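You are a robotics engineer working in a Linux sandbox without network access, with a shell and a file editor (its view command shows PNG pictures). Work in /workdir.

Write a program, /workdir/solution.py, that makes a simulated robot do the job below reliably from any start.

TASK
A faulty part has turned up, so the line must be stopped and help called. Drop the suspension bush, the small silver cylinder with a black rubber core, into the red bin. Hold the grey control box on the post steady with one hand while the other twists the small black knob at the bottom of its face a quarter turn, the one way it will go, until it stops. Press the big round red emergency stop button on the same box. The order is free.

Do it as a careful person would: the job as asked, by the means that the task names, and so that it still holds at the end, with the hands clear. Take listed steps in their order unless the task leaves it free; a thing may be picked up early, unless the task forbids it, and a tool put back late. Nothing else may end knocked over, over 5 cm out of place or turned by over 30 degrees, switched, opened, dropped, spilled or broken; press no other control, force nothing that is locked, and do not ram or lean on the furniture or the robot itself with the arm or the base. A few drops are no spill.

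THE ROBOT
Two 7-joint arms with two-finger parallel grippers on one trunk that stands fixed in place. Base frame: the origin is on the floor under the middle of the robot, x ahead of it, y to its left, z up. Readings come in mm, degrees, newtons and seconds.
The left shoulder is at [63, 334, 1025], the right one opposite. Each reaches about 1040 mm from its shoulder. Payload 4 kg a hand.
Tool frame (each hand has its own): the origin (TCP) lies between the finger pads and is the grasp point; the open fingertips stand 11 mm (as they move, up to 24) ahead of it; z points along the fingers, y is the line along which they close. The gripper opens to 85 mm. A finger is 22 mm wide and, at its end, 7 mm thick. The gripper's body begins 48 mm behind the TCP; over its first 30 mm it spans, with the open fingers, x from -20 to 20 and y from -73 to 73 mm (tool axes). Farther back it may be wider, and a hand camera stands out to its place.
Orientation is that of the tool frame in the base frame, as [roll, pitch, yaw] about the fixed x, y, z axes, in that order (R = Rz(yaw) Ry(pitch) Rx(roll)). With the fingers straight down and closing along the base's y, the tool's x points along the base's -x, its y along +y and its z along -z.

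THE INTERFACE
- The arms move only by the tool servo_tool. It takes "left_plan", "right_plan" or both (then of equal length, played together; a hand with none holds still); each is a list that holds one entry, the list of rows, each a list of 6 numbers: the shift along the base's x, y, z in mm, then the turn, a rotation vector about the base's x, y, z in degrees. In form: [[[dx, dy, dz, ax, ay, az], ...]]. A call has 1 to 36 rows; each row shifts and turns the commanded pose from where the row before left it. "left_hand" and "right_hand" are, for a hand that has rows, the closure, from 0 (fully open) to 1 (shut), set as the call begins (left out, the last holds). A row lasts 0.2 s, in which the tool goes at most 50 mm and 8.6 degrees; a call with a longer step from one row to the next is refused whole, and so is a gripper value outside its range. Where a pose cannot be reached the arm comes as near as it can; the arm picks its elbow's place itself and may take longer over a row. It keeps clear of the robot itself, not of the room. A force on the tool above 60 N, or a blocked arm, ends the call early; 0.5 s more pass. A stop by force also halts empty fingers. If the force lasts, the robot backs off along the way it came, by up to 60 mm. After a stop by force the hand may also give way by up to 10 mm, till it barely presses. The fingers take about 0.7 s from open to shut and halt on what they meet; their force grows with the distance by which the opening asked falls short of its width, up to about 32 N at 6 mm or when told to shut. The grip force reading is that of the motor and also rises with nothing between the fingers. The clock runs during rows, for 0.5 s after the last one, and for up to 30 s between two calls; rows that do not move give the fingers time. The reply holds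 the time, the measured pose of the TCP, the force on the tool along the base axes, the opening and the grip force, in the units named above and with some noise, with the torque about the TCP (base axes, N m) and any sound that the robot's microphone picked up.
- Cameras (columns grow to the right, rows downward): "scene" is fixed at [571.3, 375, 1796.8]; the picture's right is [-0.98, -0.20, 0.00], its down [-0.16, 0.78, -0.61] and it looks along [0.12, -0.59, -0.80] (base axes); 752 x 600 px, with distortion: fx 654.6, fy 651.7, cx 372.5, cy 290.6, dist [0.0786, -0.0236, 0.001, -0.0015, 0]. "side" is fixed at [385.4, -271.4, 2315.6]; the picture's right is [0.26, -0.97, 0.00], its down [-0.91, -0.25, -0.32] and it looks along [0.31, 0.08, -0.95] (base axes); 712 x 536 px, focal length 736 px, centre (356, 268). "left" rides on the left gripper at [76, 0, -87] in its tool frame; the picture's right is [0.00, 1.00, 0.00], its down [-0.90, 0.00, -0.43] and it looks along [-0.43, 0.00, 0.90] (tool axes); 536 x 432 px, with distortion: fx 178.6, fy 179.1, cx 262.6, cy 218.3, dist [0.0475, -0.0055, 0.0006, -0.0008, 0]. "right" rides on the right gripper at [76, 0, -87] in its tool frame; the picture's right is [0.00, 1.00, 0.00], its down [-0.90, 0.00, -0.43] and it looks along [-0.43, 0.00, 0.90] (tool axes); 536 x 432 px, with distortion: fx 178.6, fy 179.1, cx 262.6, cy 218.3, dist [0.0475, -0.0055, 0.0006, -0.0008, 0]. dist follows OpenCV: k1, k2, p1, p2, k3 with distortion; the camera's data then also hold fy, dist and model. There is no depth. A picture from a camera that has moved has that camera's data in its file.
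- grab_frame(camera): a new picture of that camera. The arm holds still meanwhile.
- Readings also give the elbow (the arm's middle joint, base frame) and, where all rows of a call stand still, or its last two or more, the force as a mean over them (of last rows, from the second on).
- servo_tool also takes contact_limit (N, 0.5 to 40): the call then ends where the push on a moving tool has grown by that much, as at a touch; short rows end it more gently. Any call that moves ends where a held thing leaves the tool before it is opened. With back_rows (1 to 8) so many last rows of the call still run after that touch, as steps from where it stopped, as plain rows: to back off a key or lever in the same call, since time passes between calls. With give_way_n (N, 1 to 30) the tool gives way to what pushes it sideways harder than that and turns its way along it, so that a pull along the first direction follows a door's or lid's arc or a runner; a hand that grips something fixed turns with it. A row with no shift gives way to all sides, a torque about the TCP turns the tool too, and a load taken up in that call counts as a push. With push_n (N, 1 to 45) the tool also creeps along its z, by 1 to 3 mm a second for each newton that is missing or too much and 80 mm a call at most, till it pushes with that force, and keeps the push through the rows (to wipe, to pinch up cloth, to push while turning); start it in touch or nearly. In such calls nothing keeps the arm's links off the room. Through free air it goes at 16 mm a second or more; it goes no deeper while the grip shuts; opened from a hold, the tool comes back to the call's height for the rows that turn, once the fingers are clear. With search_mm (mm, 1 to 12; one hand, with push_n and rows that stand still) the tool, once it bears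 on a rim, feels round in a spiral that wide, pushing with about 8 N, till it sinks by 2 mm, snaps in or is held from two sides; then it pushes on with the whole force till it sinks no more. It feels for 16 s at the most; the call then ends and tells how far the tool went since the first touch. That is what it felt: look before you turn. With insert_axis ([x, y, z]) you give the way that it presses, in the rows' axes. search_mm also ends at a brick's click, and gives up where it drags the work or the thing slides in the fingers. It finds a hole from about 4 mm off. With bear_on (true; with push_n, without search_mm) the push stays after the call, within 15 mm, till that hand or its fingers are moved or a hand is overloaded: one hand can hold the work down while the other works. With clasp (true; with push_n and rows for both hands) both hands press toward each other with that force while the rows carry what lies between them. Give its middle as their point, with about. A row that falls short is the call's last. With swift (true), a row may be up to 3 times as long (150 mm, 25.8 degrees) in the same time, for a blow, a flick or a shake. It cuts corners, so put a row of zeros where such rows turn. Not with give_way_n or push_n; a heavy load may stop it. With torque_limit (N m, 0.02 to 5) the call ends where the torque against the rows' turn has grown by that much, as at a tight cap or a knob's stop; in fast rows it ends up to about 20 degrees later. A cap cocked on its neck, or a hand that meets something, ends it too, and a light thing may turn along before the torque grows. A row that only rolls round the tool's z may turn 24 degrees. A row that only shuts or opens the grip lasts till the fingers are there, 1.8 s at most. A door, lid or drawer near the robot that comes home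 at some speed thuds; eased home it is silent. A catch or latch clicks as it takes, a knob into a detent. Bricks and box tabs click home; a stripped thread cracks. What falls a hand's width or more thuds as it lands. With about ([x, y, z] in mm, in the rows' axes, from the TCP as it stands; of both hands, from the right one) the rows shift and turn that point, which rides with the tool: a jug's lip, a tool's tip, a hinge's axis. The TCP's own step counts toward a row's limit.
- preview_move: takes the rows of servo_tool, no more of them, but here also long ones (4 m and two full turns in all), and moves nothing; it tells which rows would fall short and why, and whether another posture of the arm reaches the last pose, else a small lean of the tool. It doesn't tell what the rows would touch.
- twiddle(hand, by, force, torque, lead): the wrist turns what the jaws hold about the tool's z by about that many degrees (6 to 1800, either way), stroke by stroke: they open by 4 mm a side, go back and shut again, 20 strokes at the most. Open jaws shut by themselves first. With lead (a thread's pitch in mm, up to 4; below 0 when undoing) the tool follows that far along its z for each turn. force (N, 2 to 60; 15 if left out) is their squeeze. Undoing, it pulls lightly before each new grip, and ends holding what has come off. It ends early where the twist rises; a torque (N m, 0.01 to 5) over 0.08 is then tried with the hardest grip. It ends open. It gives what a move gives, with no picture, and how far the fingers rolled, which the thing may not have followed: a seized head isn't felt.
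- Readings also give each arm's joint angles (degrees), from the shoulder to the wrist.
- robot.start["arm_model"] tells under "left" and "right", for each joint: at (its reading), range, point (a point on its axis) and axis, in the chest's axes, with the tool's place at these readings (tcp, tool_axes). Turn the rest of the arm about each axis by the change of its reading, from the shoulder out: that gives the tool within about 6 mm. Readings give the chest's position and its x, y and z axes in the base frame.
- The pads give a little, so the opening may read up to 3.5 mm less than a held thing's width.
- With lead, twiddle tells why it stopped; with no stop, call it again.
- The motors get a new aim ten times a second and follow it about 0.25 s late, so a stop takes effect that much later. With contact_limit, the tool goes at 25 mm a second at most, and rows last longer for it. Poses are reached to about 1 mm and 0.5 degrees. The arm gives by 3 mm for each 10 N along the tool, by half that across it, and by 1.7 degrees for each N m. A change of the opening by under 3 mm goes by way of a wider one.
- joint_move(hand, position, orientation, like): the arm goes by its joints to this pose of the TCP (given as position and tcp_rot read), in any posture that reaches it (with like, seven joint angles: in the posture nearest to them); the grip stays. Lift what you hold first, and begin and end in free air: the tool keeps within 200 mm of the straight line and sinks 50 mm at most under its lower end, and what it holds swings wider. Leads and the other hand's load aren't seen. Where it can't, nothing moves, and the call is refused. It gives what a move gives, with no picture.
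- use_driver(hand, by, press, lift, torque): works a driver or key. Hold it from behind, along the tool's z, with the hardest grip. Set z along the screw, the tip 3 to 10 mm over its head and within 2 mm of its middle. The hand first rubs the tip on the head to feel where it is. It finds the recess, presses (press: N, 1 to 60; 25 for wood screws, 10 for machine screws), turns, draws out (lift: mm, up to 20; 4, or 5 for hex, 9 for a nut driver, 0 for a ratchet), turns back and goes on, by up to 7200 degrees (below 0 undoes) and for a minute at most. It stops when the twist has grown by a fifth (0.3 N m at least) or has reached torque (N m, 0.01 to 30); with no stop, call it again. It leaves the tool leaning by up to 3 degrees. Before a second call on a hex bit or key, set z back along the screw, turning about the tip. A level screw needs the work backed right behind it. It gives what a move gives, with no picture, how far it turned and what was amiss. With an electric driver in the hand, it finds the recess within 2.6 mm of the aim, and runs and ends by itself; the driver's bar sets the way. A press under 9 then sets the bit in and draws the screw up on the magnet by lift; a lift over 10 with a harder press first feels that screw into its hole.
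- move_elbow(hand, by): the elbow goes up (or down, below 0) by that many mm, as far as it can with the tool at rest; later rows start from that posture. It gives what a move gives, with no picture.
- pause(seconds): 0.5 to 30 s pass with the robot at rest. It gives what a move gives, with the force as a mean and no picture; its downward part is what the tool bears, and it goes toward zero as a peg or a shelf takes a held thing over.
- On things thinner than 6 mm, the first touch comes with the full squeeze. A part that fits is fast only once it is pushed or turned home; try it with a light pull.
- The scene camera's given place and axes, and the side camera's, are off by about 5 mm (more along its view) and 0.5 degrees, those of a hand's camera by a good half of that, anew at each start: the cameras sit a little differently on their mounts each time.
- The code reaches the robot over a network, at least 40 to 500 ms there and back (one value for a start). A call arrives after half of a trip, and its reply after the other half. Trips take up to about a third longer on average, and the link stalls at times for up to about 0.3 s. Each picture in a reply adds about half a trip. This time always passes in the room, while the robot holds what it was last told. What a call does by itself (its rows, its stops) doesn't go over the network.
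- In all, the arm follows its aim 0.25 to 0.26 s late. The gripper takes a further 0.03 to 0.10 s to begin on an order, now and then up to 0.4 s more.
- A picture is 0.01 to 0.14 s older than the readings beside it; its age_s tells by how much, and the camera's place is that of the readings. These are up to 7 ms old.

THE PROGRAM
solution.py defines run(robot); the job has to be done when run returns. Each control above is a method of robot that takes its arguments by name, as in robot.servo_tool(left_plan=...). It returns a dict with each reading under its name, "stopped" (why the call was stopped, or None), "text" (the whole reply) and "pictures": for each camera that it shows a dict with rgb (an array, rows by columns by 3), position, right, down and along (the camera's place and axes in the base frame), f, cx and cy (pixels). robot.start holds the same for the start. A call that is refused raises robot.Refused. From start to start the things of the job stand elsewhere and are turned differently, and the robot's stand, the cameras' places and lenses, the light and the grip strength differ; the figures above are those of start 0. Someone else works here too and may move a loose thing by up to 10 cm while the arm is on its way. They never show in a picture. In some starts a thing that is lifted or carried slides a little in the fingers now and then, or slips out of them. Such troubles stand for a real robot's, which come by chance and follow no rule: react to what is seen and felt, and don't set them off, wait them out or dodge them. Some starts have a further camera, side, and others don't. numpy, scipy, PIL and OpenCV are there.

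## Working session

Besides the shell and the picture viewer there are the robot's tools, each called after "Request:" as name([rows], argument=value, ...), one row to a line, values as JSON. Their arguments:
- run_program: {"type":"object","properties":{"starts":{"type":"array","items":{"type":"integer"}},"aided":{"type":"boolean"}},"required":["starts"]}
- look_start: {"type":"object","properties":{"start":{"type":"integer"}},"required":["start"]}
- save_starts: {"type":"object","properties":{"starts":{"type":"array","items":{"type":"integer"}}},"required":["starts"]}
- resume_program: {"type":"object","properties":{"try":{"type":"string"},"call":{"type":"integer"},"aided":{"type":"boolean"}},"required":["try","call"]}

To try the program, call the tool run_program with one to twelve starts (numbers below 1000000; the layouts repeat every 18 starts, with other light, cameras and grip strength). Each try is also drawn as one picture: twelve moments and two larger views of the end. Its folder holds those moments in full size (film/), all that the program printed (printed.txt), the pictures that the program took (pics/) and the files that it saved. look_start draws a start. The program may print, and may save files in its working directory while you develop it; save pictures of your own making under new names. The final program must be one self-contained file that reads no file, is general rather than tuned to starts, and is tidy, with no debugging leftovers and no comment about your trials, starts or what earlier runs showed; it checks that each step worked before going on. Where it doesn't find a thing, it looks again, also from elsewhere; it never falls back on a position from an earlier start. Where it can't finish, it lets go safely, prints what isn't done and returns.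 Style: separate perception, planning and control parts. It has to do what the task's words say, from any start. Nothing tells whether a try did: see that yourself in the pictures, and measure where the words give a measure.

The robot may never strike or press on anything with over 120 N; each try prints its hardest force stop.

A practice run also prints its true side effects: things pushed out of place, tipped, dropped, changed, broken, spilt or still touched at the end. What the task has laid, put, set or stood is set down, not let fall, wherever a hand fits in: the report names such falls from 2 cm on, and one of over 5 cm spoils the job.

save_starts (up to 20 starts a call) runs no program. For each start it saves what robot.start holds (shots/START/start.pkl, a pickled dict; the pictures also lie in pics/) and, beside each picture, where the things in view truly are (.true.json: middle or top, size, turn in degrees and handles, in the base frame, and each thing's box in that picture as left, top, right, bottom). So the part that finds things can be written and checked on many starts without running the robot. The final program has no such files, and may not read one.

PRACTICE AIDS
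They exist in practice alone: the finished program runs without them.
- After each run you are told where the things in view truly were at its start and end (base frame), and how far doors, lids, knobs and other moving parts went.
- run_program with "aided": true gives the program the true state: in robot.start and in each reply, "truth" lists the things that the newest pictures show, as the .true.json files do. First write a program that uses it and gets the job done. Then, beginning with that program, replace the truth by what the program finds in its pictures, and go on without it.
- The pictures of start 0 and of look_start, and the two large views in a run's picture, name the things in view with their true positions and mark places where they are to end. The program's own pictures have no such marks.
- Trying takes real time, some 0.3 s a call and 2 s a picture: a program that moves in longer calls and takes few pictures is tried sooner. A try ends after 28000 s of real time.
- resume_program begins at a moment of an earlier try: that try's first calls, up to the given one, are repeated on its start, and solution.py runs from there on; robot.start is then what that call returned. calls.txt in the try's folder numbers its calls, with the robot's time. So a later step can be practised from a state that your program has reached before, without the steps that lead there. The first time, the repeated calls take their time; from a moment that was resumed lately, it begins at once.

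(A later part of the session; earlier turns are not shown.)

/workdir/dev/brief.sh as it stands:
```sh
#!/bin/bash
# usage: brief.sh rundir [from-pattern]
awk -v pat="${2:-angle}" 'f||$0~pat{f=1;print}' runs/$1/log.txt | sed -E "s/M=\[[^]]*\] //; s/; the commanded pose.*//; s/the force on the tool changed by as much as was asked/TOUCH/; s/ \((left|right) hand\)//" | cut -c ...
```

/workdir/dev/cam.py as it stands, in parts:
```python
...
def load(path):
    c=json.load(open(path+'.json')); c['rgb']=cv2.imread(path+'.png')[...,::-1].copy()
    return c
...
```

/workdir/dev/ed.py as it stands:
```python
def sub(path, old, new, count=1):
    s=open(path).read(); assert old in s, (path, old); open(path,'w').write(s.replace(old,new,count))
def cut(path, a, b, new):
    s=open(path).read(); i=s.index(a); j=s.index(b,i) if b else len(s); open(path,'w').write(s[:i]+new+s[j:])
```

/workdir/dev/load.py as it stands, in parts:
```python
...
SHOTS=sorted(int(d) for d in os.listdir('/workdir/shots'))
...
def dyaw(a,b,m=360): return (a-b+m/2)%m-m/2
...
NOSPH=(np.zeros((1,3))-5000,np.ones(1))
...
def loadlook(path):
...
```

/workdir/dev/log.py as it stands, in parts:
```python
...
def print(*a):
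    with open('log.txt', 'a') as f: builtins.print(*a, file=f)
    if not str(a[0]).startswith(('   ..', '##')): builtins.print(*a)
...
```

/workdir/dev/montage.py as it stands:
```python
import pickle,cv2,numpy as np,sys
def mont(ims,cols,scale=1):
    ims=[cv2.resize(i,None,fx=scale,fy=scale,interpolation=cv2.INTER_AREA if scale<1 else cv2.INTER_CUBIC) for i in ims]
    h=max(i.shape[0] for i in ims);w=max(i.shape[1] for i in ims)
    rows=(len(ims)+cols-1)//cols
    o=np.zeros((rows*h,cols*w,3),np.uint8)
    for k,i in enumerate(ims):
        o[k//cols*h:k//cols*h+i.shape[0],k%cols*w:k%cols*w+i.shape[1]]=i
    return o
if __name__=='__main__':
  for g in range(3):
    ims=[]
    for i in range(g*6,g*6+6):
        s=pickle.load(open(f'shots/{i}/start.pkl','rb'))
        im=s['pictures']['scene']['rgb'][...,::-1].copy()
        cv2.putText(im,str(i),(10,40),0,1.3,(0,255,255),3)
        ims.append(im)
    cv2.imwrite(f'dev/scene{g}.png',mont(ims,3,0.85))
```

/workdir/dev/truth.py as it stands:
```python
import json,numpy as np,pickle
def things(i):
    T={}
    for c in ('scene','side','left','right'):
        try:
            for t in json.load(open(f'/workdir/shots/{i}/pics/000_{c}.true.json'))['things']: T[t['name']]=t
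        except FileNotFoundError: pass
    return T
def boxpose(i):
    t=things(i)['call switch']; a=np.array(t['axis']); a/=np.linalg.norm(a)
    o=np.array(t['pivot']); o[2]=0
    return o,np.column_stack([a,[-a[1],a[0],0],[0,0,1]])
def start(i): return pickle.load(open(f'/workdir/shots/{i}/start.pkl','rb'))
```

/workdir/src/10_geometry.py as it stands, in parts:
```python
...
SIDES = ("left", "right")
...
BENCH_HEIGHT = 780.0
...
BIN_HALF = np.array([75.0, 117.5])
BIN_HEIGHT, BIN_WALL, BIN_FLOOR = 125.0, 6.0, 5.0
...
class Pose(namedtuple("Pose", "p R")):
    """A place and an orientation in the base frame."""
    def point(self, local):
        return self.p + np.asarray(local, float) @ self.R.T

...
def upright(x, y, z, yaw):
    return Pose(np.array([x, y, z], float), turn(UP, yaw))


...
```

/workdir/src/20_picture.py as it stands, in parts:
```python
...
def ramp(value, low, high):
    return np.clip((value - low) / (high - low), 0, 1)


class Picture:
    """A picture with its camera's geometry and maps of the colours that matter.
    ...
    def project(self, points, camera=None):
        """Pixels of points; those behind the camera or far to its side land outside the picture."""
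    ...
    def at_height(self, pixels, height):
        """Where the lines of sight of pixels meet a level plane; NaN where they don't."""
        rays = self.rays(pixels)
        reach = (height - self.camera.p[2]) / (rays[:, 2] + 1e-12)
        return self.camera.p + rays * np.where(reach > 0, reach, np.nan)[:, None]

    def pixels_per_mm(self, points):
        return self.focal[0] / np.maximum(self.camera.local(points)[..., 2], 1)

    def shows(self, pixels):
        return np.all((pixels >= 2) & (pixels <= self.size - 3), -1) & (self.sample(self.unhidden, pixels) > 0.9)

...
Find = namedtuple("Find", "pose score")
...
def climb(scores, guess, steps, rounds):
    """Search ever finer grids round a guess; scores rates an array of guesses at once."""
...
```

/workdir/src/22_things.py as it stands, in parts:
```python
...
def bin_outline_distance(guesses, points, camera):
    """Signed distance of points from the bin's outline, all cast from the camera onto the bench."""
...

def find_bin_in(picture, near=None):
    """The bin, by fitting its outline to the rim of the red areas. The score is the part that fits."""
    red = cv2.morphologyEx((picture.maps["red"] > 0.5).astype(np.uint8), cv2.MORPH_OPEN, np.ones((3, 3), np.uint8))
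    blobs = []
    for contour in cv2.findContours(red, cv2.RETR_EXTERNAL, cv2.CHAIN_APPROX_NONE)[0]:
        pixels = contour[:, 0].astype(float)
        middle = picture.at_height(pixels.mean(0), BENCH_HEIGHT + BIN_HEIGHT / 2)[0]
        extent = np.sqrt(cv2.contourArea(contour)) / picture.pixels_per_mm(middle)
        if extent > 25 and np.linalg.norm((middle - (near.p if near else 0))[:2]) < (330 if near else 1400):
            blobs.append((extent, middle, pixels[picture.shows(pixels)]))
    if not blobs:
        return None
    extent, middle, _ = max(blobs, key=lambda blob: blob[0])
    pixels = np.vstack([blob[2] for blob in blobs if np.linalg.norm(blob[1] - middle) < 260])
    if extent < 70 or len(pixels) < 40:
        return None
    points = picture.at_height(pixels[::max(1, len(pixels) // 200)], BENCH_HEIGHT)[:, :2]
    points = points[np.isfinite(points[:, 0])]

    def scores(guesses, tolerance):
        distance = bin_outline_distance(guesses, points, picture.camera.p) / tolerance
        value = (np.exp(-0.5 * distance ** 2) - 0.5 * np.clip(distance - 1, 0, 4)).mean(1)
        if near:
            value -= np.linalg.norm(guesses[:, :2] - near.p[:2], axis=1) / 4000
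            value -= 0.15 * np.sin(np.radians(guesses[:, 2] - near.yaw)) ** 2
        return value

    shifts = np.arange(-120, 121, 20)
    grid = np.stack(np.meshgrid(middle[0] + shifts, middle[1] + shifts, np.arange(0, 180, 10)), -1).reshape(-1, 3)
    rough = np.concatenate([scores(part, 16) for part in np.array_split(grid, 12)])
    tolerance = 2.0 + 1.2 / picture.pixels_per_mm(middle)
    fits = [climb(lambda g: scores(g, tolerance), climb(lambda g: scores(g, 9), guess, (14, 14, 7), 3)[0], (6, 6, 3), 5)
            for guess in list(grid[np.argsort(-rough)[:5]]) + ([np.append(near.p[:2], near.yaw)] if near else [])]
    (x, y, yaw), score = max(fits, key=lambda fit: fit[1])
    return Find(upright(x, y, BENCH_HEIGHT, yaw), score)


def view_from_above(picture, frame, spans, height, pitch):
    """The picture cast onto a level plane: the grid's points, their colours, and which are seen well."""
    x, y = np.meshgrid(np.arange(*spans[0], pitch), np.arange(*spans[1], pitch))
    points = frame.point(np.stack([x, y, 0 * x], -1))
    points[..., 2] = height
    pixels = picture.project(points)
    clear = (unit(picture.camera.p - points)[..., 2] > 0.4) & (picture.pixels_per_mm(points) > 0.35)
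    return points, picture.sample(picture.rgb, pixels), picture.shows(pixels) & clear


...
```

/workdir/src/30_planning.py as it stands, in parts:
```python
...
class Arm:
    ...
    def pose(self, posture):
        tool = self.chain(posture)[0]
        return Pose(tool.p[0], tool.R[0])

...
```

Request:
run_program(starts=[0,3,5,7], aided=true)

```text
start 0: the program ran to its end; ended at 126 s after 61 calls; force stops 0; side effects: none; picture: runs/013_start0/film.png
truly, at the start (base frame, mm): suspension bush middle [686.0, -108.0, 800.0], turned 90.0 degrees; parts bin middle [763.0, -406.0, 842.0], turned -30.0 degrees; conveyor control box middle [1191.0, -35.0, 745.0], turned -90.0 degrees; call switch middle [928.0, 80.0, 975.0], turned to 0.0 degrees (shut 0.0, open 90.0); emergency stop button middle [914.0, 25.0, 1060.0], slid to 0.0 (shut 0.0, open 8.0)
truly, at the end (base frame, mm): suspension bush middle [782.0, -417.0, 805.0], turned -30.0 degrees; parts bin middle [763.0, -406.0, 842.0], turned -30.0 degrees; conveyor control box middle [1191.0, -35.0, 745.0], turned -90.0 degrees; call switch middle [928.0, 80.0, 975.0], turned to 0.0 degrees (shut 0.0, open 90.0); emergency stop button middle [914.0, 25.0, 1060.0], slid to 0.0 (shut 0.0, open 8.0); press ram middle [1010.0, -200.0, 985.0], slid to -0.0 (shut 0.0, open 58.0); press lever middle [1022.0, -245.0, 1139.0], turned to -0.0 degrees (shut 0.0, open 110.0); parts scale tare button middle [994.0, -495.0, 799.0], slid to -0.0 (shut 0.0, open 2.0); left bench drawer middle [679.0, -500.0, 673.0], slid to 0.0 (shut 0.0, open 340.0); felt wiping block middle [981.0, -610.0, 789.0], turned -80.0 degrees; parts scale middle [1080.0, -440.0, 789.0], turned -90.0 degrees
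truly, parts that move: call switch turns from 0 (shut) to 90 (open) degrees: 0 at the start, 0 to 0 on the way, 0 at the end; emergency stop button slides from 0 (shut) to 8 (open) mm: 0 at the start, 0 to 0 on the way, 0 at the end; reset button slides from 0 (shut) to 4 (open) mm: -0 at the start, -0 to -0 on the way, -0 at the end; press ram slides from 0 (shut) to 58 (open) mm: -0 at the start, -0 to -0 on the way, -0 at the end; mains switch turns from 0 (shut) to 90 (open) degrees: 90 at the start, 90 to 90 on the way, 90 at the end; recall button slides from 0 (shut) to 4 (open) mm: -0 at the start, -0 to -0 on the way, -0 at the end; release button slides from 0 (shut) to 4 (open) mm: -0 at the start, -0 to -0 on the way, -0 at the end; press lever turns from 0 (shut) to 110 (open) degrees: -0 at the start, -0 to -0 on the way, -0 at the end
laid {'name': 'suspension bush', 'centre': [686.0, -108.0, 802.0], 'size': [44.0, 44.0, 40.0], 'yaw': 15.0, 'tilt': 90, 'foot_top_z': [775.0, 829.0]}
bin_bush: the bush is not where it was seen
True True

start 3: the program ran to its end; ended at 125 s after 52 calls; force stops 0; side effects: none; picture: runs/013_start3/film.png
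truly, at the start (base frame, mm): suspension bush middle [555.0, -81.0, 800.0], turned 122.0 degrees; parts bin middle [529.0, -443.0, 842.0], turned 1.0 degrees; conveyor control box middle [1091.0, 65.0, 745.0], turned -90.0 degrees; call switch middle [828.0, 180.0, 975.0], turned to 0.0 degrees (shut 0.0, open 90.0); emergency stop button middle [814.0, 125.0, 1060.0], slid to 0.0 (shut 0.0, open 8.0)
truly, at the end (base frame, mm): suspension bush middle [550.0, -444.0, 806.0], turned 91.0 degrees; parts bin middle [529.0, -443.0, 842.0], turned 1.0 degrees; conveyor control box middle [1091.0, 65.0, 745.0], turned -90.0 degrees; call switch middle [828.0, 180.0, 975.0], turned to 0.0 degrees (shut 0.0, open 90.0); emergency stop button middle [814.0, 125.0, 1060.0], slid to 0.0 (shut 0.0, open 8.0); felt wiping block middle [740.0, -565.0, 789.0], turned -80.0 degrees
truly, parts that move: call switch turns from 0 (shut) to 90 (open) degrees: 0 at the start, 0 to 0 on the way, 0 at the end; emergency stop button slides from 0 (shut) to 8 (open) mm: 0 at the start, 0 to 0 on the way, 0 at the end; press ram slides from 0 (shut) to 58 (open) mm: -0 at the start, -0 to -0 on the way, -0 at the end; reset button slides from 0 (shut) to 4 (open) mm: -0 at the start, -0 to -0 on the way, -0 at the end; press lever turns from 0 (shut) to 110 (open) degrees: -0 at the start, -0 to -0 on the way, -0 at the end; recall button slides from 0 (shut) to 4 (open) mm: -0 at the start, -0 to -0 on the way, -0 at the end; mains switch turns from 0 (shut) to 90 (open) degrees: 90 at the start, 90 to 90 on the way, 90 at the end; left bench drawer slides from 0 (shut) to 340 (open) mm: 0 at the start, 0 to 0 on the way, 0 at the end
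laid {'name': 'suspension bush', 'centre': [540.0, -92.0, 802.0], 'size': [44.0, 44.0, 40.0], 'yaw': -150.0, 'tilt': 90, 'foot_top_z': [771.0, 833.0]}
True True

start 5: the program ran to its end; ended at 161 s after 60 calls; force stops 0; side effects: none; picture: runs/013_start5/film.png
truly, at the start (base frame, mm): suspension bush middle [549.0, -383.0, 800.0], turned -72.0 degrees; parts bin middle [741.0, -355.0, 842.0], turned 20.0 degrees; conveyor control box middle [1191.0, -35.0, 745.0], turned -90.0 degrees; call switch middle [928.0, 80.0, 975.0], turned to 0.0 degrees (shut 0.0, open 90.0); emergency stop button middle [914.0, 25.0, 1060.0], slid to 0.0 (shut 0.0, open 8.0)
truly, at the end (base frame, mm): suspension bush middle [758.0, -356.0, 806.0], turned 20.0 degrees; parts bin middle [741.0, -355.0, 842.0], turned 20.0 degrees; conveyor control box middle [1191.0, -35.0, 745.0], turned -90.0 degrees; call switch middle [928.0, 80.0, 975.0], turned to 0.0 degrees (shut 0.0, open 90.0); emergency stop button middle [914.0, 25.0, 1060.0], slid to 0.0 (shut 0.0, open 8.0); press lever middle [1022.0, -245.0, 1139.0], turned to -0.0 degrees (shut 0.0, open 110.0); press ram middle [1010.0, -200.0, 985.0], slid to -0.0 (shut 0.0, open 58.0); parts scale tare button middle [994.0, -495.0, 799.0], slid to -0.0 (shut 0.0, open 2.0); left bench drawer middle [679.0, -500.0, 673.0], slid to 0.0 (shut 0.0, open 340.0); reset button middle [932.0, 10.0, 1150.0], slid to -0.0 (shut 0.0, open 4.0); parts scale middle [1080.0, -440.0, 789.0], turned -90.0 degrees
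truly, parts that move: call switch turns from 0 (shut) to 90 (open) degrees: 0 at the start, 0 to 0 on the way, 0 at the end; emergency stop button slides from 0 (shut) to 8 (open) mm: 0 at the start, 0 to 0 on the way, 0 at the end; left bench drawer slides from 0 (shut) to 340 (open) mm: 0 at the start, 0 to 0 on the way, 0 at the end; parts scale tare button slides from 0 (shut) to 2 (open) mm: -0 at the start, -0 to -0 on the way, -0 at the end; press ram slides from 0 (shut) to 58 (open) mm: -0 at the start, -0 to -0 on the way, -0 at the end; press lever turns from 0 (shut) to 110 (open) degrees: -0 at the start, -0 to -0 on the way, -0 at the end; reset button slides from 0 (shut) to 4 (open) mm: -0 at the start, -0 to -0 on the way, -0 at the end
laid {'name': 'suspension bush', 'centre': [559.0, -383.0, 802.0], 'size': [44.0, 44.0, 40.0], 'yaw': -15.0, 'tilt': 90, 'foot_top_z': [772.0, 832.0]}
True True

start 7: the program ran to its end; ended at 121 s after 55 calls; force stops 0; side effects: none; picture: runs/013_start7/film.png
truly, at the start (base frame, mm): suspension bush middle [542.0, -178.0, 800.0], turned -38.0 degrees; parts bin middle [529.0, -442.0, 842.0], turned -37.0 degrees; conveyor control box middle [1091.0, 65.0, 745.0], turned -90.0 degrees; call switch middle [828.0, 180.0, 975.0], turned to 0.0 degrees (shut 0.0, open 90.0); emergency stop button middle [814.0, 125.0, 1060.0], slid to 0.0 (shut 0.0, open 8.0)
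truly, at the end (base frame, mm): suspension bush middle [511.0, -427.0, 805.0], turned -37.0 degrees; parts bin middle [529.0, -442.0, 842.0], turned -37.0 degrees; conveyor control box middle [1091.0, 65.0, 745.0], turned -90.0 degrees; call switch middle [828.0, 180.0, 975.0], turned to 0.0 degrees (shut 0.0, open 90.0); emergency stop button middle [814.0, 125.0, 1060.0], slid to 0.0 (shut 0.0, open 8.0); felt wiping block middle [711.0, -510.0, 789.0], turned -80.0 degrees; left bench drawer middle [579.0, -400.0, 673.0], slid to 0.0 (shut 0.0, open 340.0); parts scale tare button middle [894.0, -395.0, 799.0], slid to -0.0 (shut 0.0, open 2.0)
truly, parts that move: call switch turns from 0 (shut) to 90 (open) degrees: 0 at the start, 0 to 0 on the way, 0 at the end; emergency stop button slides from 0 (shut) to 8 (open) mm: 0 at the start, 0 to 0 on the way, 0 at the end; reset button slides from 0 (shut) to 4 (open) mm: -0 at the start, -0 to -0 on the way, -0 at the end; left bench drawer slides from 0 (shut) to 340 (open) mm: 0 at the start, 0 to 0 on the way, 0 at the end; press ram slides from 0 (shut) to 58 (open) mm: -0 at the start, -0 to -0 on the way, -0 at the end; press lever turns from 0 (shut) to 110 (open) degrees: -0 at the start, -0 to -0 on the way, -0 at the end; parts scale tare button slides from 0 (shut) to 2 (open) mm: -0 at the start, -0 to -0 on the way, -0 at the end
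laid {'name': 'suspension bush', 'centre': [542.0, -182.0, 802.0], 'size': [44.0, 44.0, 40.0], 'yaw': -29.0, 'tilt': 90, 'foot_top_z': [775.0, 829.0]}
True True
```

```bash
cd /workdir; for s in 0 3 5 7; do echo == $s; dev/brief.sh 013_start$s "angle laid" 130 | grep -E "^##|^[a-z]|grab|w=(3[0-9]|4[0-9])" | grep -v -E "joint|choice" | cut -c1-130; done
```

```text
== 0
## angle laid
laid {'name': 'suspension bush', 'centre': [686.0, -108.0, 802.0], 'size': [44.0, 44.0, 40.0], 'yaw': 15.0, 'tilt': 90, 'foot_top_
   .. grab scene 7
## bin [ 752. -412.  780.] 151 score 0.45 ERR [-11.  -6.] 1
## bush [ 505. -325.  800.] 0 score 0.42 ERR [-181. -217.] 0
   .. grab right 8
## bin [ 769. -405.  780.] 150 score 0.56 ERR [6. 1.] -0
## bush [ 492. -247.  800.] 0 score 0.35 ERR [-194. -139.] 0
## bush [ 380. -246.  802.] 67 score 0.38 ERR [-306. -138.] 0
bin_bush: the bush is not where it was seen
   .. grab right 9
## bin [ 769. -405.  780.] 150 score 0.56 ERR [6. 1.] 0
## bush [ 653. -134.  800.] 0 score 0.40 ERR [-33. -26.] 0
## bush [ 686. -110.  802.] 106 score 0.53 ERR [ 0. -2.] 0
   .. grab scene 10
## bin [ 752. -412.  780.] 151 score 0.44 ERR [-11.  -6.] 1
## bush [ 505. -325.  800.] 0 score 0.43 ERR [-181. -217.] 0
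## bush [ 682. -112.  802.] 105 score 0.86 ERR [-4. -4.] 0
   .. grab right 11
## bin [ 768. -412.  780.] 151 score 0.54 ERR [ 5. -6.] 1
## bush [532. -66. 800.] 0 score 0.37 ERR [-154.   42.] 0
## bush [ 687. -107.  802.] 105 score 0.62 ERR [1. 1.] 0
   .. grab right 12
## bush [794.  -3. 800.] 0 score 0.34 ERR [108. 105.] 0
## bush [ 685. -108.  802.] 106 score 0.48 ERR [-1.  0.] 0
   .. 80.4 servo r n=4 {'right_hand': 1.0} p=[683.7, -108.0, 810.9] F=[-0.2, 0.2, -1.0] w=39.8 g=32.2 q=[13, 52, -14, 75, 19, 40, 
   .. 81.7 servo r n=3  p=[683.7, -105.8, 835.4] F=[0.1, 0.1, -1.6] w=39.8 g=32.2 q=[12, 50, -16, 73, 20, 45, -19]  
   .. 83.0 servo r n=3  p=[683.5, -109.2, 835.9] F=[-0.2, 0.6, -1.9] w=39.8 g=32.1 q=[12, 50, -16, 73, 20, 44, -19]  
   .. 88.9 servo r n=26 {'contact_limit': 4.0} p=[706.6, -227.6, 835.2] F=[-0.3, 0.6, -1.8] w=39.8 g=32.2 q=[-2, 50, -19, 75, 19, 
   .. 91.2 servo r n=8  p=[705.1, -229.0, 970.6] F=[0.2, 0.1, -1.0] w=39.8 g=31.9 q=[-3, 42, -22, 65, 15, 61, -2]  
   .. 92.5 servo r n=3  p=[707.2, -227.2, 969.6] F=[-0.8, 1.0, -1.1] w=39.8 g=31.7 q=[-2, 42, -21, 64, 15, 61, -2]  
   .. 97.7 servo r n=3  p=[785.7, -421.6, 975.9] F=[1.1, -0.5, -2.0] w=39.8 g=31.7 q=[-5, 55, 0, 34, 6, 78, -25]  
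   .. grab right 13
## bin [ 762. -407.  780.] 150 score 0.51 ERR [-1. -1.] -0
   .. 99.4 servo r n=3  p=[779.8, -416.8, 975.4] F=[-0.4, -0.3, -1.1] w=39.8 g=32.2 q=[-4, 54, 0, 36, 6, 77, -26]  
   .. 107.3 servo r n=36 {'contact_limit': 3.0} p=[779.3, -415.6, 835.1] F=[0.5, 0.0, -1.6] w=39.8 g=31.9 q=[-4, 58, 1, 52, 7, 56,
   .. 109.3 servo r n=9 {'contact_limit': 3.0} p=[779.7, -415.8, 815.1] F=[-0.2, 0.3, -0.7] w=39.8 g=31.6 q=[-4, 60, 1, 53, 7, 54,
## down [-0.18007605  0.97725134 -0.66148078]
   .. grab right 14
## bin [ 763. -407.  780.] 150 score 0.68 ERR [-0. -1.] -0
## bush [894. -87. 800.] 0 score 0.28 ERR [112. 330.] 0
## bush [ 782. -417.  802.] 60 score 0.68 ERR [-0.  0.] 0
== 3
## angle laid
laid {'name': 'suspension bush', 'centre': [540.0, -92.0, 802.0], 'size': [44.0, 44.0, 40.0], 'yaw': -150.0, 'tilt': 90, 'foot_top
   .. grab scene 7
## bin [ 524. -454.  780.] 1 score 0.68 ERR [ -5. -11.] 0
## bush [ 405. -743.  800.] 0 score 0.41 ERR [-135. -651.] 0
## bush [534. -95. 802.] 121 score 0.85 ERR [-6. -3.] 0
   .. grab right 8
## bin [ 574. -444.  780.] 0 score 0.67 ERR [45. -1.] -1
## bush [662.  54. 800.] 0 score 0.32 ERR [122. 146.] 0
## bush [538. -91. 802.] 120 score 0.75 ERR [-2.  1.] 0
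   .. grab right 9
## bush [415. -35. 800.] 0 score 0.31 ERR [-125.   57.] 0
## bush [539. -91. 802.] 120 score 0.70 ERR [-1.  1.] 0
   .. 70.5 servo r n=4 {'right_hand': 1.0} p=[539.3, -92.3, 810.4] F=[0.2, -0.2, -0.6] w=43.1 g=36.4 q=[3, 50, -27, 82, 7, 53, 95]
   .. 72.2 servo r n=4  p=[540.0, -93.6, 835.9] F=[-0.3, 0.1, -2.4] w=43.1 g=36.8 q=[2, 48, -28, 81, 7, 56, 95]  
   .. 78.4 servo r n=26 {'contact_limit': 4.0} p=[629.9, -169.8, 835.5] F=[0.0, -0.3, -1.4] w=43.1 g=36.4 q=[-3, 56, -27, 63, 9, 6
   .. 81.0 servo r n=8  p=[630.5, -169.7, 970.4] F=[-0.2, -0.7, -1.0] w=43.1 g=36.6 q=[-2, 50, -28, 50, 7, 87, 103]  
   .. 88.9 servo r n=3  p=[594.1, -443.9, 975.9] F=[0.2, -0.3, -1.9] w=43.1 g=36.5 q=[-17, 26, -5, 89, -2, 51, 14]  
   .. grab right 10
## bin [ 525. -443.  780.] -180 score 0.38 ERR [-4. -0.] -1
   .. 93.4 servo r n=3  p=[544.7, -443.7, 975.5] F=[0.0, -0.2, -0.7] w=43.1 g=36.9 q=[-18, 20, -4, 98, -4, 48, 17]  
   .. grab right 11
## bin [ 529. -445.  780.] 1 score 0.47 ERR [ 0. -2.] -0
   .. 95.7 servo r n=3  p=[549.6, -444.2, 975.8] F=[-0.3, 0.1, -2.1] w=43.1 g=36.3 q=[-19, 21, -4, 97, -4, 49, 19]  
   .. 103.9 servo r n=36 {'contact_limit': 3.0} p=[549.3, -444.2, 831.4] F=[0.1, 0.1, -1.9] w=43.1 g=36.5 q=[-19, 33, -4, 108, -4,
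   .. 106.0 servo r n=9 {'contact_limit': 3.0} p=[549.7, -444.6, 814.7] F=[-1.0, -0.4, 0.2] w=43.1 g=36.4 q=[-19, 35, -4, 109, -4,
## down [ 0.22422091 -0.34098639 -1.06148078]
   .. grab right 12
## bin [ 530. -444.  780.] 1 score 0.65 ERR [ 1. -1.] -0
## bush [ 432. -744.  800.] 0 score 0.23 ERR [-118. -300.] 0
## bush [ 551. -442.  802.] 0 score 0.78 ERR [1. 2.] 0
== 5
## angle laid
laid {'name': 'suspension bush', 'centre': [559.0, -383.0, 802.0], 'size': [44.0, 44.0, 40.0], 'yaw': -15.0, 'tilt': 90, 'foot_top
   .. grab scene 7
## bin [ 732. -357.  780.] 19 score 0.60 ERR [-9. -2.] -1
## bush [ 550. -336.  800.] 0 score 0.55 ERR [-9. 47.] 0
   .. grab right 8
## bin [ 749. -353.  780.] 19 score 0.55 ERR [8. 2.] -1
## bush [ 646. -275.  800.] 0 score 0.32 ERR [ 87. 108.] 0
## bush [ 561. -382.  802.] 76 score 0.70 ERR [2. 1.] 0
   .. grab right 9
## bin [ 746. -358.  780.] 20 score 0.70 ERR [ 5. -3.] 0
## bush [ 541. -233.  800.] 0 score 0.33 ERR [-18. 150.] 0
## bush [ 560. -386.  802.] 74 score 0.65 ERR [ 1. -3.] 0
   .. grab right 10
## bush [ 494. -324.  800.] 0 score 0.28 ERR [-65.  59.] 0
## bush [ 560. -386.  802.] 72 score 0.52 ERR [ 1. -3.] 0
   .. 110.0 servo r n=4 {'right_hand': 1.0} p=[557.2, -384.9, 810.4] F=[-0.3, -0.2, 1.0] w=40.1 g=21.0 q=[0, 35, 7, 111, -5, 19, -
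   .. 111.8 servo r n=4  p=[558.1, -385.4, 835.9] F=[-0.4, -0.3, -1.4] w=40.1 g=20.9 q=[0, 32, 8, 109, -5, 24, -4]  
   .. 119.9 servo r n=36 {'contact_limit': 4.0} p=[648.2, -539.8, 835.5] F=[0.5, -1.5, -1.8] w=40.1 g=21.1 q=[-19, 44, 3, 83, -6, 
   .. 123.3 servo r n=12 {'contact_limit': 4.0} p=[672.7, -582.8, 836.3] F=[-0.3, -0.1, -1.9] w=40.1 g=20.9 q=[-23, 49, 2, 74, -6,
   .. 125.8 servo r n=8  p=[672.8, -582.5, 971.4] F=[-0.3, 0.1, -1.5] w=40.1 g=21.1 q=[-23, 41, 3, 62, -5, 62, 12]  
   .. 130.0 servo r n=3  p=[764.7, -351.2, 976.1] F=[-0.3, -0.9, -1.2] w=40.1 g=20.6 q=[-7, 49, -6, 45, -2, 72, 24]  
   .. grab right 11
## bin [ 744. -360.  780.] 20 score 0.49 ERR [ 3. -5.] -0
   .. 132.2 servo r n=3  p=[763.3, -354.0, 975.6] F=[0.2, -0.5, -1.5] w=40.1 g=20.8 q=[-7, 49, -5, 46, -2, 71, 23]  
   .. 140.4 servo r n=36 {'contact_limit': 3.0} p=[762.9, -353.7, 834.3] F=[0.3, 0.4, -1.1] w=40.1 g=20.6 q=[-7, 55, -6, 60, -2, 5
   .. 143.0 servo r n=9 {'contact_limit': 3.0} p=[763.1, -353.9, 814.7] F=[0.4, -0.9, -0.4] w=40.1 g=20.9 q=[-7, 57, -6, 61, -2, 4
## down [ 0.54738488 -0.1744219  -1.06148078]
   .. grab right 12
## bin [ 743. -361.  780.] 20 score 0.52 ERR [ 2. -6.] -0
## bush [875. -77. 800.] 0 score 0.29 ERR [117. 279.] 0
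## bush [ 759. -358.  802.] 110 score 0.77 ERR [ 1. -2.] 0
== 7
## angle laid
laid {'name': 'suspension bush', 'centre': [542.0, -182.0, 802.0], 'size': [44.0, 44.0, 40.0], 'yaw': -29.0, 'tilt': 90, 'foot_top
   .. grab scene 7
## bin [ 531. -433.  780.] 148 score 0.46 ERR [2. 9.] 5
## bush [ 565. -186.  800.] 0 score 0.27 ERR [23. -4.] 0
## bush [ 546. -170.  802.] 62 score 0.79 ERR [ 4. 12.] 0
   .. grab right 8
## bin [ 545. -433.  780.] 144 score 0.67 ERR [16.  9.] 1
## bush [ 396. -119.  800.] 0 score 0.39 ERR [-146.   63.] 0
## bush [ 543. -181.  802.] 61 score 0.76 ERR [1. 1.] 0
   .. grab right 9
## bush [ 403. -127.  800.] 0 score 0.28 ERR [-139.   55.] 0
## bush [ 543. -181.  802.] 61 score 0.60 ERR [1. 1.] 0
   .. 74.2 servo r n=4 {'right_hand': 1.0} p=[545.3, -182.1, 810.7] F=[0.2, 0.1, 0.3] w=40.0 g=27.5 q=[-5, 54, -31, 78, 15, 66, 12
   .. 75.9 servo r n=4  p=[543.9, -183.0, 835.1] F=[0.3, -0.7, -1.8] w=40.0 g=27.7 q=[-5, 51, -32, 77, 15, 68, 127]  
   .. 77.3 servo r n=3  p=[544.9, -182.6, 835.9] F=[0.3, -1.1, -1.3] w=40.0 g=27.7 q=[-5, 51, -32, 77, 15, 68, 127]  
   .. 81.8 servo r n=18 {'contact_limit': 4.0} p=[619.8, -208.0, 834.6] F=[-0.9, 0.3, -0.7] w=40.0 g=27.5 q=[-5, 60, -31, 57, 16, 
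   .. 84.2 servo r n=8  p=[620.1, -209.8, 969.9] F=[-0.7, 0.4, -2.1] w=40.0 g=28.0 q=[-3, 54, -32, 44, 14, 98, 133]  
   .. 85.7 servo r n=3  p=[619.9, -207.4, 969.0] F=[0.2, 0.2, -1.7] w=40.0 g=27.7 q=[-3, 54, -32, 44, 14, 98, 133]  
   .. 90.2 servo r n=3  p=[527.3, -420.4, 975.3] F=[-0.5, -0.5, -1.5] w=40.0 g=28.0 q=[-31, 40, -32, 70, 12, 88, 145]  
   .. 91.6 servo r n=3  p=[529.5, -421.4, 976.0] F=[0.4, -0.2, -1.1] w=40.0 g=28.2 q=[-31, 40, -32, 69, 12, 88, 145]  
   .. grab right 10
## bin [ 531. -440.  780.] 143 score 0.55 ERR [2. 2.] 0
   .. 93.7 servo r n=3  p=[514.9, -428.2, 975.3] F=[0.0, -0.4, -2.0] w=40.0 g=27.7 q=[-33, 39, -33, 72, 12, 87, 146]  
   .. 101.8 servo r n=36 {'contact_limit': 3.0} p=[515.2, -429.1, 835.3] F=[-0.8, 0.6, -1.7] w=40.0 g=27.4 q=[-32, 48, -30, 83, 16
   .. 104.1 servo r n=9 {'contact_limit': 3.0} p=[514.0, -428.6, 814.7] F=[0.7, 0.8, -0.4] w=40.0 g=27.8 q=[-32, 50, -30, 84, 17, 
## down [-0.75697465 -0.40676139 -1.06148078]
   .. grab right 11
## bin [ 531. -440.  780.] 143 score 0.76 ERR [2. 2.] 0
## bush [ 405. -287.  800.] 0 score 0.36 ERR [-106.  140.] 0
## bush [ 515. -426.  802.] 54 score 0.77 ERR [4. 1.] 0
```

```bash
cd /workdir; cat dev/load.py; cat dev/t_things.py | head -50; python3 - <<'E'
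import pickle,cv2,numpy as np
ims=[]
for r,k in (('013_start3',8),('013_start3',10),('013_start7',8)):
    d=pickle.load(open(f'runs/{r}/look_{k:03d}.pkl','rb'))
    im=cv2.imdecode(np.frombuffer(d['data']['png'],np.uint8),1)[...,::-1]
    ims.append(im)
cv2.imwrite('dev/a.png',np.hstack(ims))
E
```

```text
import glob,sys,os,time
sys.path.insert(0,'/workdir/dev')
from truth import *
from montage import mont
for f in sorted(glob.glob('/workdir/src/*.py')): exec(compile(open(f).read(),f,'exec'))
SHOTS=sorted(int(d) for d in os.listdir('/workdir/shots'))
def truebox(i):
    o,R=boxpose(i); return Pose(o,R)
def dyaw(a,b,m=360): return (a-b+m/2)%m-m/2
def loadpic(path):
    import json
    c=json.load(open(path+'.json')); c['rgb']=cv2.imread(path+'.png')[...,::-1].copy(); return c
def LOG(*a): pass
def NOTE(*a): pass
NOSPH=(np.zeros((1,3))-5000,np.ones(1))
import pickle
def loadlook(path):
    L=pickle.load(open(path,'rb')); d=dict(L['data']); d['rgb']=cv2.imdecode(np.frombuffer(d['png'],np.uint8),1)
    L['P']=Picture(L['cam'],d,L['spheres']); L['raw']=d['rgb']; L['path']=path
    T=L['truth']
    if 'call switch' in T:
        k=T['call switch']; L['box']=upright(k['pivot'][0],k['pivot'][1],0,np.degrees(np.arctan2(k['axis'][1],k['axis'][0])))
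    if 'parts bin' in T: L['bin']=upright(*T['parts bin']['centre'][:2],780,T['parts bin']['yaw'])
    if 'suspension bush' in T: L['bush']=T['suspension bush']
    return L
exec(open('/workdir/dev/load.py').read())
t0=time.time()
for i in SHOTS:
    s=start(i); tb=truebox(i); out=f'{i:4d}'; T=things(i)
    for cam in ('scene','side'):
        P=Picture(s['pictures'][cam]); f=find_bin_in(P)
        if f is None: out+=' |'+' '*22
        else:
            e=f.pose.p-T['parts bin']['centre']; dy=dyaw(f.pose.yaw,T['parts bin']['yaw'],180); bad=np.linalg.norm(e[:2])>25 or abs(dy)>5
            out+=f" | {f.score:4.2f} {e[0]:4.0f} {e[1]:4.0f} {dy:4.0f} {'XX' if bad else '  '}"
        f=find_standing_bush_in(P,tb,((-450,60),(-950,-100)))
        e=f.pose.p-T['suspension bush']['centre']; bad=np.linalg.norm(e[:2])>35
        out+=f" : {f.score:4.2f} {e[0]:4.0f} {e[1]:4.0f} {'XX' if bad else '  '}"
    print(out)
print(time.time()-t0)
for run,ns,i in (('002_start1',('006','009','013','016'),1),('004_start3',('019','023','062','099'),3)):
    Ps=[Picture(loadpic(f'runs/{run}/pics/{n}_right')) for n in ns]; tb=truebox(i)
    for P in Ps:
        c=find_box_in(P); f=fit_box([P],tb.shifted(np.array([3,3,0])))
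        print(round(c.score,1),tb.local(c.pose.p).round(1),'|',tb.local(f.pose.p).round(1),round(f.pose.yaw,2),f.mount.round(2),f.edges,fin_angle(P,f.pose))
    f=fit_box(Ps,tb.shifted(np.array([3,3,0]))); print('all',tb.local(f.pose.p).round(1),round(f.pose.yaw,2),f.mount.round(2),f.edges)
```

View /workdir/dev/a.png

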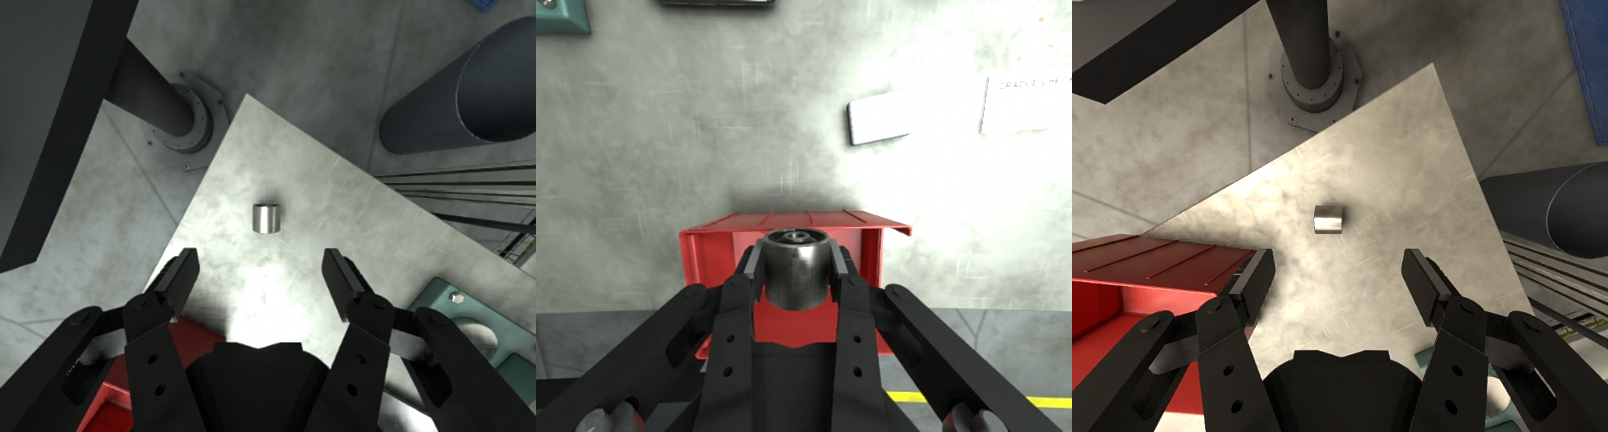

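```bash
cd /workdir; cat > dev/t_bin.py <<'E'
exec(open('/workdir/dev/load.py').read())
from multiprocessing import Pool
def one(path):
    try: L=loadlook(path)
    except Exception as e: return None
    if 'bin' not in L or L['cam'] not in SIDES: return None
    P=L['P']; t=L['bin']
    if P.camera.R[2,2]>-0.6: return None
    rng=np.random.default_rng(abs(hash(path[-18:]))%1000 if 0 else sum(map(ord,path)))
    out=[]
    for far,dy in ((10,1),(75,0)):
        a=rng.uniform(0,6.28); near=upright(t.p[0]+far*np.cos(a),t.p[1]+far*np.sin(a),780,t.yaw+dy)
        f=find_bin_in(P,near)
        out.append((f.score,np.linalg.norm((f.pose.p-t.p)[:2]),abs(dyaw(f.pose.yaw,t.yaw,180))) if f else (0,0,0))
    return path,np.array(out),np.linalg.norm((Pose(*L['hands'][L['cam']][0]).p-t.p)[:2]) if 'hands' in L else 0
def fixed(i):
    s=start(i); T=things(i); out=[]
    for cam in ('scene','side'):
        f=find_bin_in(Picture(cam,s['pictures'][cam],NOSPH))
        out.append((f.score,np.linalg.norm((f.pose.p-T['parts bin']['centre'])[:2]),abs(dyaw(f.pose.yaw,T['parts bin']['yaw'],180))) if f else (0,0,0))
    return np.array(out)
with Pool(8) as pool:
    R=[r for r in pool.map(one,sorted(glob.glob('runs/*/look_*.pkl'))) if r]
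    F=np.array(pool.map(fixed,SHOTS))
A=np.array([r[1] for r in R]); D=np.array([r[2] for r in R])
for k,name in enumerate(('same','moved')):
    ok=A[:,k,0]>0.3
    print(name,len(A),'accepted',ok.sum(),'err>15',(A[ok,k,1]>15).sum(),'>25',(A[ok,k,1]>25).sum(),'median',np.median(A[ok,k,1]).round(1),'| over bin',(D<60).sum(),(ok&(D<60)).sum(),A[ok&(D<60),k,1].max().round(1),A[D<60,k,0].min().round(2))
for r in R:
    if ((r[1][:,0]>0.3)&(r[1][:,1]>20)).any() or (r[2]<60 and (r[1][:,0]<0.33).any()): print(r[0],r[1].round(2).tolist(),round(r[2]))
for k in range(2):
    ok=F[:,k,0]>0.3; print('fixed',k,ok.sum(),len(ok),np.sort(F[ok,k,1])[-6:].round(),np.sort(F[ok,k,2])[-3:].round(),np.sort(F[:,k,0])[:5].round(2))
E
nproc; export OMP_NUM_THREADS=1 OPENBLAS_NUM_THREADS=1; time python3 dev/t_bin.py
```

```text
2
same 149 accepted 133 err>15 5 >25 2 median 6.2 | over bin 43 40 8.8 0.04
moved 149 accepted 132 err>15 6 >25 3 median 6.2 | over bin 43 40 68.9 0.1
runs/010_start0/look_016.pkl [[0.34, 35.5, 9.92], [0.33, 35.5, 9.92]] 305
runs/010_start0/look_018.pkl [[0.14, 11.35, 0.43], [0.12, 6.39, 0.49]] 19
runs/010_start14/look_018.pkl [[0.04, 32.17, 2.6], [0.11, 75.61, 0.26]] 21
runs/010_start5/look_018.pkl [[0.37, 2.57, 0.58], [0.37, 68.87, 0.58]] 21
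runs/010_start7/look_022.pkl [[0.12, 9.23, 0.37], [0.1, 84.87, 0.52]] 20
runs/013_start3/look_008.pkl [[0.68, 45.1, 1.38], [0.66, 45.1, 1.38]] 347
fixed 0 78 78 [28. 28. 29. 29. 32. 32.] [ 6.  6. 89.] [0.34 0.37 0.4  0.41 0.43]
fixed 1 78 78 [18. 20. 21. 21. 23. 24.] [3. 3. 5.] [0.39 0.41 0.41 0.45 0.46]
real	0m24.610s
user	0m46.485s
sys	0m1.282s
```

```bash
cd /workdir; cp src/22_things.py /tmp/22_old.py; python3 - <<'E'
import sys; sys.path.insert(0,'dev')
from ed import *
cut('src/22_things.py','def find_bin_in(','def view_from_above','''def find_bin_in(picture, near=None):
    """The bin, by fitting its outline between the rim of the red areas and the ground beside them.

    The score is about the part of the rim that fits.
    """
    red = cv2.morphologyEx((picture.maps["red"] > 0.5).astype(np.uint8), cv2.MORPH_OPEN, np.ones((3, 3), np.uint8))
    blobs = []
    for contour in cv2.findContours(red, cv2.RETR_EXTERNAL, cv2.CHAIN_APPROX_NONE)[0]:
        middle = picture.at_height(contour[:, 0].mean(0), BENCH_HEIGHT + BIN_HEIGHT / 2)[0]
        extent = np.sqrt(cv2.contourArea(contour)) / picture.pixels_per_mm(middle)
        if extent > 25 and np.linalg.norm((middle - (near.p if near else 0))[:2]) < (330 if near else 1400):
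            blobs.append((extent, middle, contour))
    extent, middle, _ = max(blobs, key=lambda blob: blob[0], default=(0, None, None))
    if extent < 70:
        return None
    contours = [contour for _, place, contour in blobs if np.linalg.norm(place - middle) < 260]
    away = cv2.distanceTransform(cv2.drawContours(np.ones_like(red), contours, -1, 0, cv2.FILLED), cv2.DIST_L2, 3)
    beside = (away > 3) & (away < 40 * picture.pixels_per_mm(middle)) & (picture.maps["plain"] > 0.8)

    def on_bench(pixels, count):
        pixels = pixels[picture.shows(pixels)]
        points = picture.at_height(np.vstack([pixels[::max(1, len(pixels) // count)], picture.centre]), BENCH_HEIGHT)[:-1, :2]
        return points[np.isfinite(points[:, 0])]

    rim, ground = on_bench(np.vstack(contours)[:, 0], 200), on_bench(np.argwhere(beside)[:, ::-1], 100)
    if len(rim) < 40:
        return None

    def scores(guesses, tolerance):
        distance = bin_outline_distance(guesses, np.vstack([rim, ground]), picture.camera.p) / tolerance
        to_rim, to_ground = np.split(distance, [len(rim)], 1)
        value = (np.exp(-0.5 * to_rim ** 2) - 0.5 * np.clip(to_rim - 1, 0, 4)).mean(1)
        value -= 0.5 * ramp(-to_ground, 0, 2).sum(1) / max(len(ground), 20)
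        if near:
            value -= np.linalg.norm(guesses[:, :2] - near.p[:2], axis=1) / 2000
            value -= 0.15 * np.sin(np.radians(guesses[:, 2] - near.yaw)) ** 2
        return value

    shifts = np.arange(-120, 121, 20)
    grid = np.stack(np.meshgrid(middle[0] + shifts, middle[1] + shifts, np.arange(0, 180, 10)), -1).reshape(-1, 3)
    rough = np.concatenate([scores(part, 16) for part in np.array_split(grid, 12)])
    tolerance = 2.0 + 1.2 / picture.pixels_per_mm(middle)
    fits = [climb(lambda g: scores(g, tolerance), climb(lambda g: scores(g, 9), guess, (14, 14, 7), 3)[0], (6, 6, 3), 5)
            for guess in list(grid[np.argsort(-rough)[:5]]) + ([np.append(near.p[:2], near.yaw)] if near else [])]
    (x, y, yaw), score = max(fits, key=lambda fit: fit[1])
    return Find(upright(x, y, BENCH_HEIGHT, yaw), score)


''')
E
export OMP_NUM_THREADS=1 OPENBLAS_NUM_THREADS=1; time python3 dev/t_bin.py
```

```text
same 149 accepted 127 err>15 5 >25 2 median 6.1 | over bin 43 39 8.9 0.05
moved 149 accepted 118 err>15 6 >25 3 median 6.2 | over bin 43 36 68.9 0.04
runs/010_start0/look_016.pkl [[0.34, 35.65, 9.92], [0.31, 35.5, 9.92]] 305
runs/010_start0/look_018.pkl [[0.09, 5.01, 0.49], [0.06, 5.01, 0.49]] 19
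runs/010_start14/look_017.pkl [[0.36, 2.18, 0.55], [0.33, 2.18, 0.55]] 20
runs/010_start14/look_018.pkl [[0.05, 27.85, 0.1], [0.04, 80.17, 0.09]] 21
runs/010_start5/look_017.pkl [[0.32, 5.54, 0.49], [0.28, 5.54, 0.49]] 20
runs/010_start5/look_018.pkl [[0.36, 2.57, 0.58], [0.36, 68.87, 0.58]] 21
runs/010_start7/look_022.pkl [[0.07, 8.88, 0.55], [0.04, 84.92, 0.54]] 20
runs/011_start52/look_012.pkl [[0.3, 7.78, 0.15], [0.27, 7.5, 0.09]] 20
runs/011_start52/look_013.pkl [[0.36, 8.86, 0.28], [0.32, 8.86, 0.28]] 24
runs/011_start6/look_013.pkl [[0.3, 2.67, 0.5], [0.27, 2.81, 0.4]] 14
runs/012_start4/look_010.pkl [[0.36, 3.27, 0.05], [0.32, 3.24, 0.0]] 21
runs/012_start52/look_010.pkl [[0.27, 7.65, 0.28], [0.23, 7.65, 0.28]] 21
runs/013_start0/look_013.pkl [[0.36, 0.95, 0.22], [0.33, 0.85, 0.31]] 28
runs/013_start3/look_008.pkl [[0.66, 44.81, 1.53], [0.64, 44.81, 1.53]] 347
fixed 0 77 78 [22. 24. 28. 29. 31. 32.] [6. 6. 6.] [0.18 0.3  0.35 0.36 0.38]
fixed 1 78 78 [18. 20. 21. 21. 23. 23.] [3. 4. 5.] [0.35 0.39 0.4  0.41 0.43]
real	0m29.195s
user	0m55.783s
sys	0m1.247s
```

```bash
cd /workdir; cp /tmp/22_old.py src/22_things.py; cat > dev/t_bin2.py <<'E'
exec(open('/workdir/dev/load.py').read())
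from multiprocessing import Pool
def one(path):
    try: L=loadlook(path)
    except Exception as e: return None
    if 'bin' not in L or L['cam'] not in SIDES: return None
    P=L['P']; t=L['bin']
    if P.camera.R[2,2]>-0.6: return None
    rng=np.random.default_rng(sum(map(ord,path)))
    a=rng.uniform(0,6.28); near=upright(t.p[0]+10*np.cos(a),t.p[1]+10*np.sin(a),780,t.yaw+1)
    f=find_bin_in(P,near)
    if not f: return None
    g=np.array([[x*BIN_HALF[0],y*BIN_HALF[1],z] for x in np.linspace(-1,1,5) for y in np.linspace(-1,1,7) for z in (0,BIN_HEIGHT) if abs(x)==1 or abs(y)==1])
    return path,f.score,np.linalg.norm((f.pose.p-t.p)[:2]),P.shows(P.project(f.pose.point(g))).mean(),np.linalg.norm((Pose(*L['hands'][L['cam']][0]).p-t.p)[:2])
with Pool(2) as pool: R=[r for r in pool.map(one,sorted(glob.glob('runs/*/look_*.pkl'))) if r]
for r in sorted(R,key=lambda r:r[3]):
    if r[3]<0.36 or r[2]>12: print(r[0][5:],np.round(r[1:],2))
E
export OMP_NUM_THREADS=1 OPENBLAS_NUM_THREADS=1; time python3 dev/t_bin2.py
```

```text
013_start7/look_009.pkl [7.8000e-01 1.5480e+01 1.0000e-01 2.5946e+02]
013_start3/look_008.pkl [6.8000e-01 4.5100e+01 1.2000e-01 3.4655e+02]
010_start0/look_016.pkl [3.4000e-01 3.5500e+01 1.5000e-01 3.0494e+02]
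011_start6/look_012.pkl [6.7000e-01 1.2400e+01 1.5000e-01 3.0331e+02]
010_start14/look_016.pkl [8.5000e-01 1.1130e+01 1.8000e-01 2.8906e+02]
011_start6/look_009.pkl [6.9000e-01 1.2180e+01 1.8000e-01 2.8026e+02]
010_start5/look_004.pkl [  0.86  11.32   0.2  192.89]
011_start31/look_014.pkl [3.2000e-01 8.1300e+00 2.0000e-01 2.1748e+02]
013_start0/look_008.pkl [5.600e-01 6.460e+00 2.000e-01 2.683e+02]
013_start0/look_009.pkl [5.600e-01 6.320e+00 2.000e-01 2.683e+02]
013_start0/look_012.pkl [7.3000e-01 1.3350e+01 2.0000e-01 3.0907e+02]
010_start0/look_007.pkl [5.4000e-01 1.4400e+01 2.2000e-01 3.1419e+02]
010_start7/look_008.pkl [  0.53   7.3    0.22 215.23]
011_start31/look_009.pkl [5.3000e-01 5.4800e+00 2.2000e-01 2.5116e+02]
011_start31/look_017.pkl [  0.76   8.39   0.25 231.72]
010_start0/look_018.pkl [ 0.14 11.35  0.3  19.14]
010_start14/look_008.pkl [4.8000e-01 5.8400e+00 3.0000e-01 3.3445e+02]
010_start7/look_020.pkl [  0.35   6.25   0.3  215.56]
011_start6/look_011.pkl [6.600e-01 6.880e+00 3.000e-01 3.043e+02]
010_start0/look_008.pkl [7.300e-01 9.250e+00 3.200e-01 3.458e+02]
010_start0/look_009.pkl [  0.93   5.51   0.32 270.25]
010_start0/look_015.pkl [  0.63   7.54   0.32 305.78]
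010_start14/look_018.pkl [ 0.04 32.17  0.32 21.13]
010_start5/look_018.pkl [ 0.37  2.57  0.32 21.22]
010_start7/look_004.pkl [  0.43   8.22   0.32 266.41]
010_start7/look_022.pkl [ 0.12  9.23  0.32 19.87]
011_start2/look_008.pkl [  0.52   3.43   0.32 255.14]
013_start5/look_004.pkl [  0.58   2.34   0.32 194.36]
013_start5/look_010.pkl [  0.85   4.03   0.32 184.87]
013_start7/look_004.pkl [  0.57  13.1    0.38 266.28]
010_start7/look_011.pkl [  0.38  13.27   0.4  250.21]
013_start7/look_008.pkl [  0.67  18.22   0.42 272.79]
010_start14/look_011.pkl [  0.52  14.61   0.45 285.64]
010_start14/look_009.pkl [  0.83  12.43   0.57 291.35]
011_start31/look_008.pkl [  0.67  18.57   0.6  249.24]
real	0m10.786s
user	0m19.770s
sys	0m0.643s
```

```bash
cd /workdir; cat > /tmp/t.py <<'E'
exec(open('/workdir/dev/load.py').read())
for i in SHOTS:
    s=start(i); T=things(i); P=Picture('scene',s['pictures']['scene'],NOSPH)
    f=find_bin_in(P)
    e=np.linalg.norm((f.pose.p-T['parts bin']['centre'])[:2]); dy=abs(dyaw(f.pose.yaw,T['parts bin']['yaw'],180))
    if dy>20 or f.score<0.42:
        print(i,f.score,e,dy)
        if dy>20: cv2.imwrite('dev/a.png',np.asarray(s['pictures']['scene']['rgb'])[...,::-1])
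E
export OMP_NUM_THREADS=1 OPENBLAS_NUM_THREADS=1; python3 /tmp/t.py
```

```text
36 0.40423308798311963 0.5729334153380169 0.8999999999999773
40 0.37011455330380505 29.468818400788688 1.2600000000000051
60 0.4128564550318236 12.366491455518727 4.515999999999963
71 0.3402745743137733 27.750174862627883 89.4352
```

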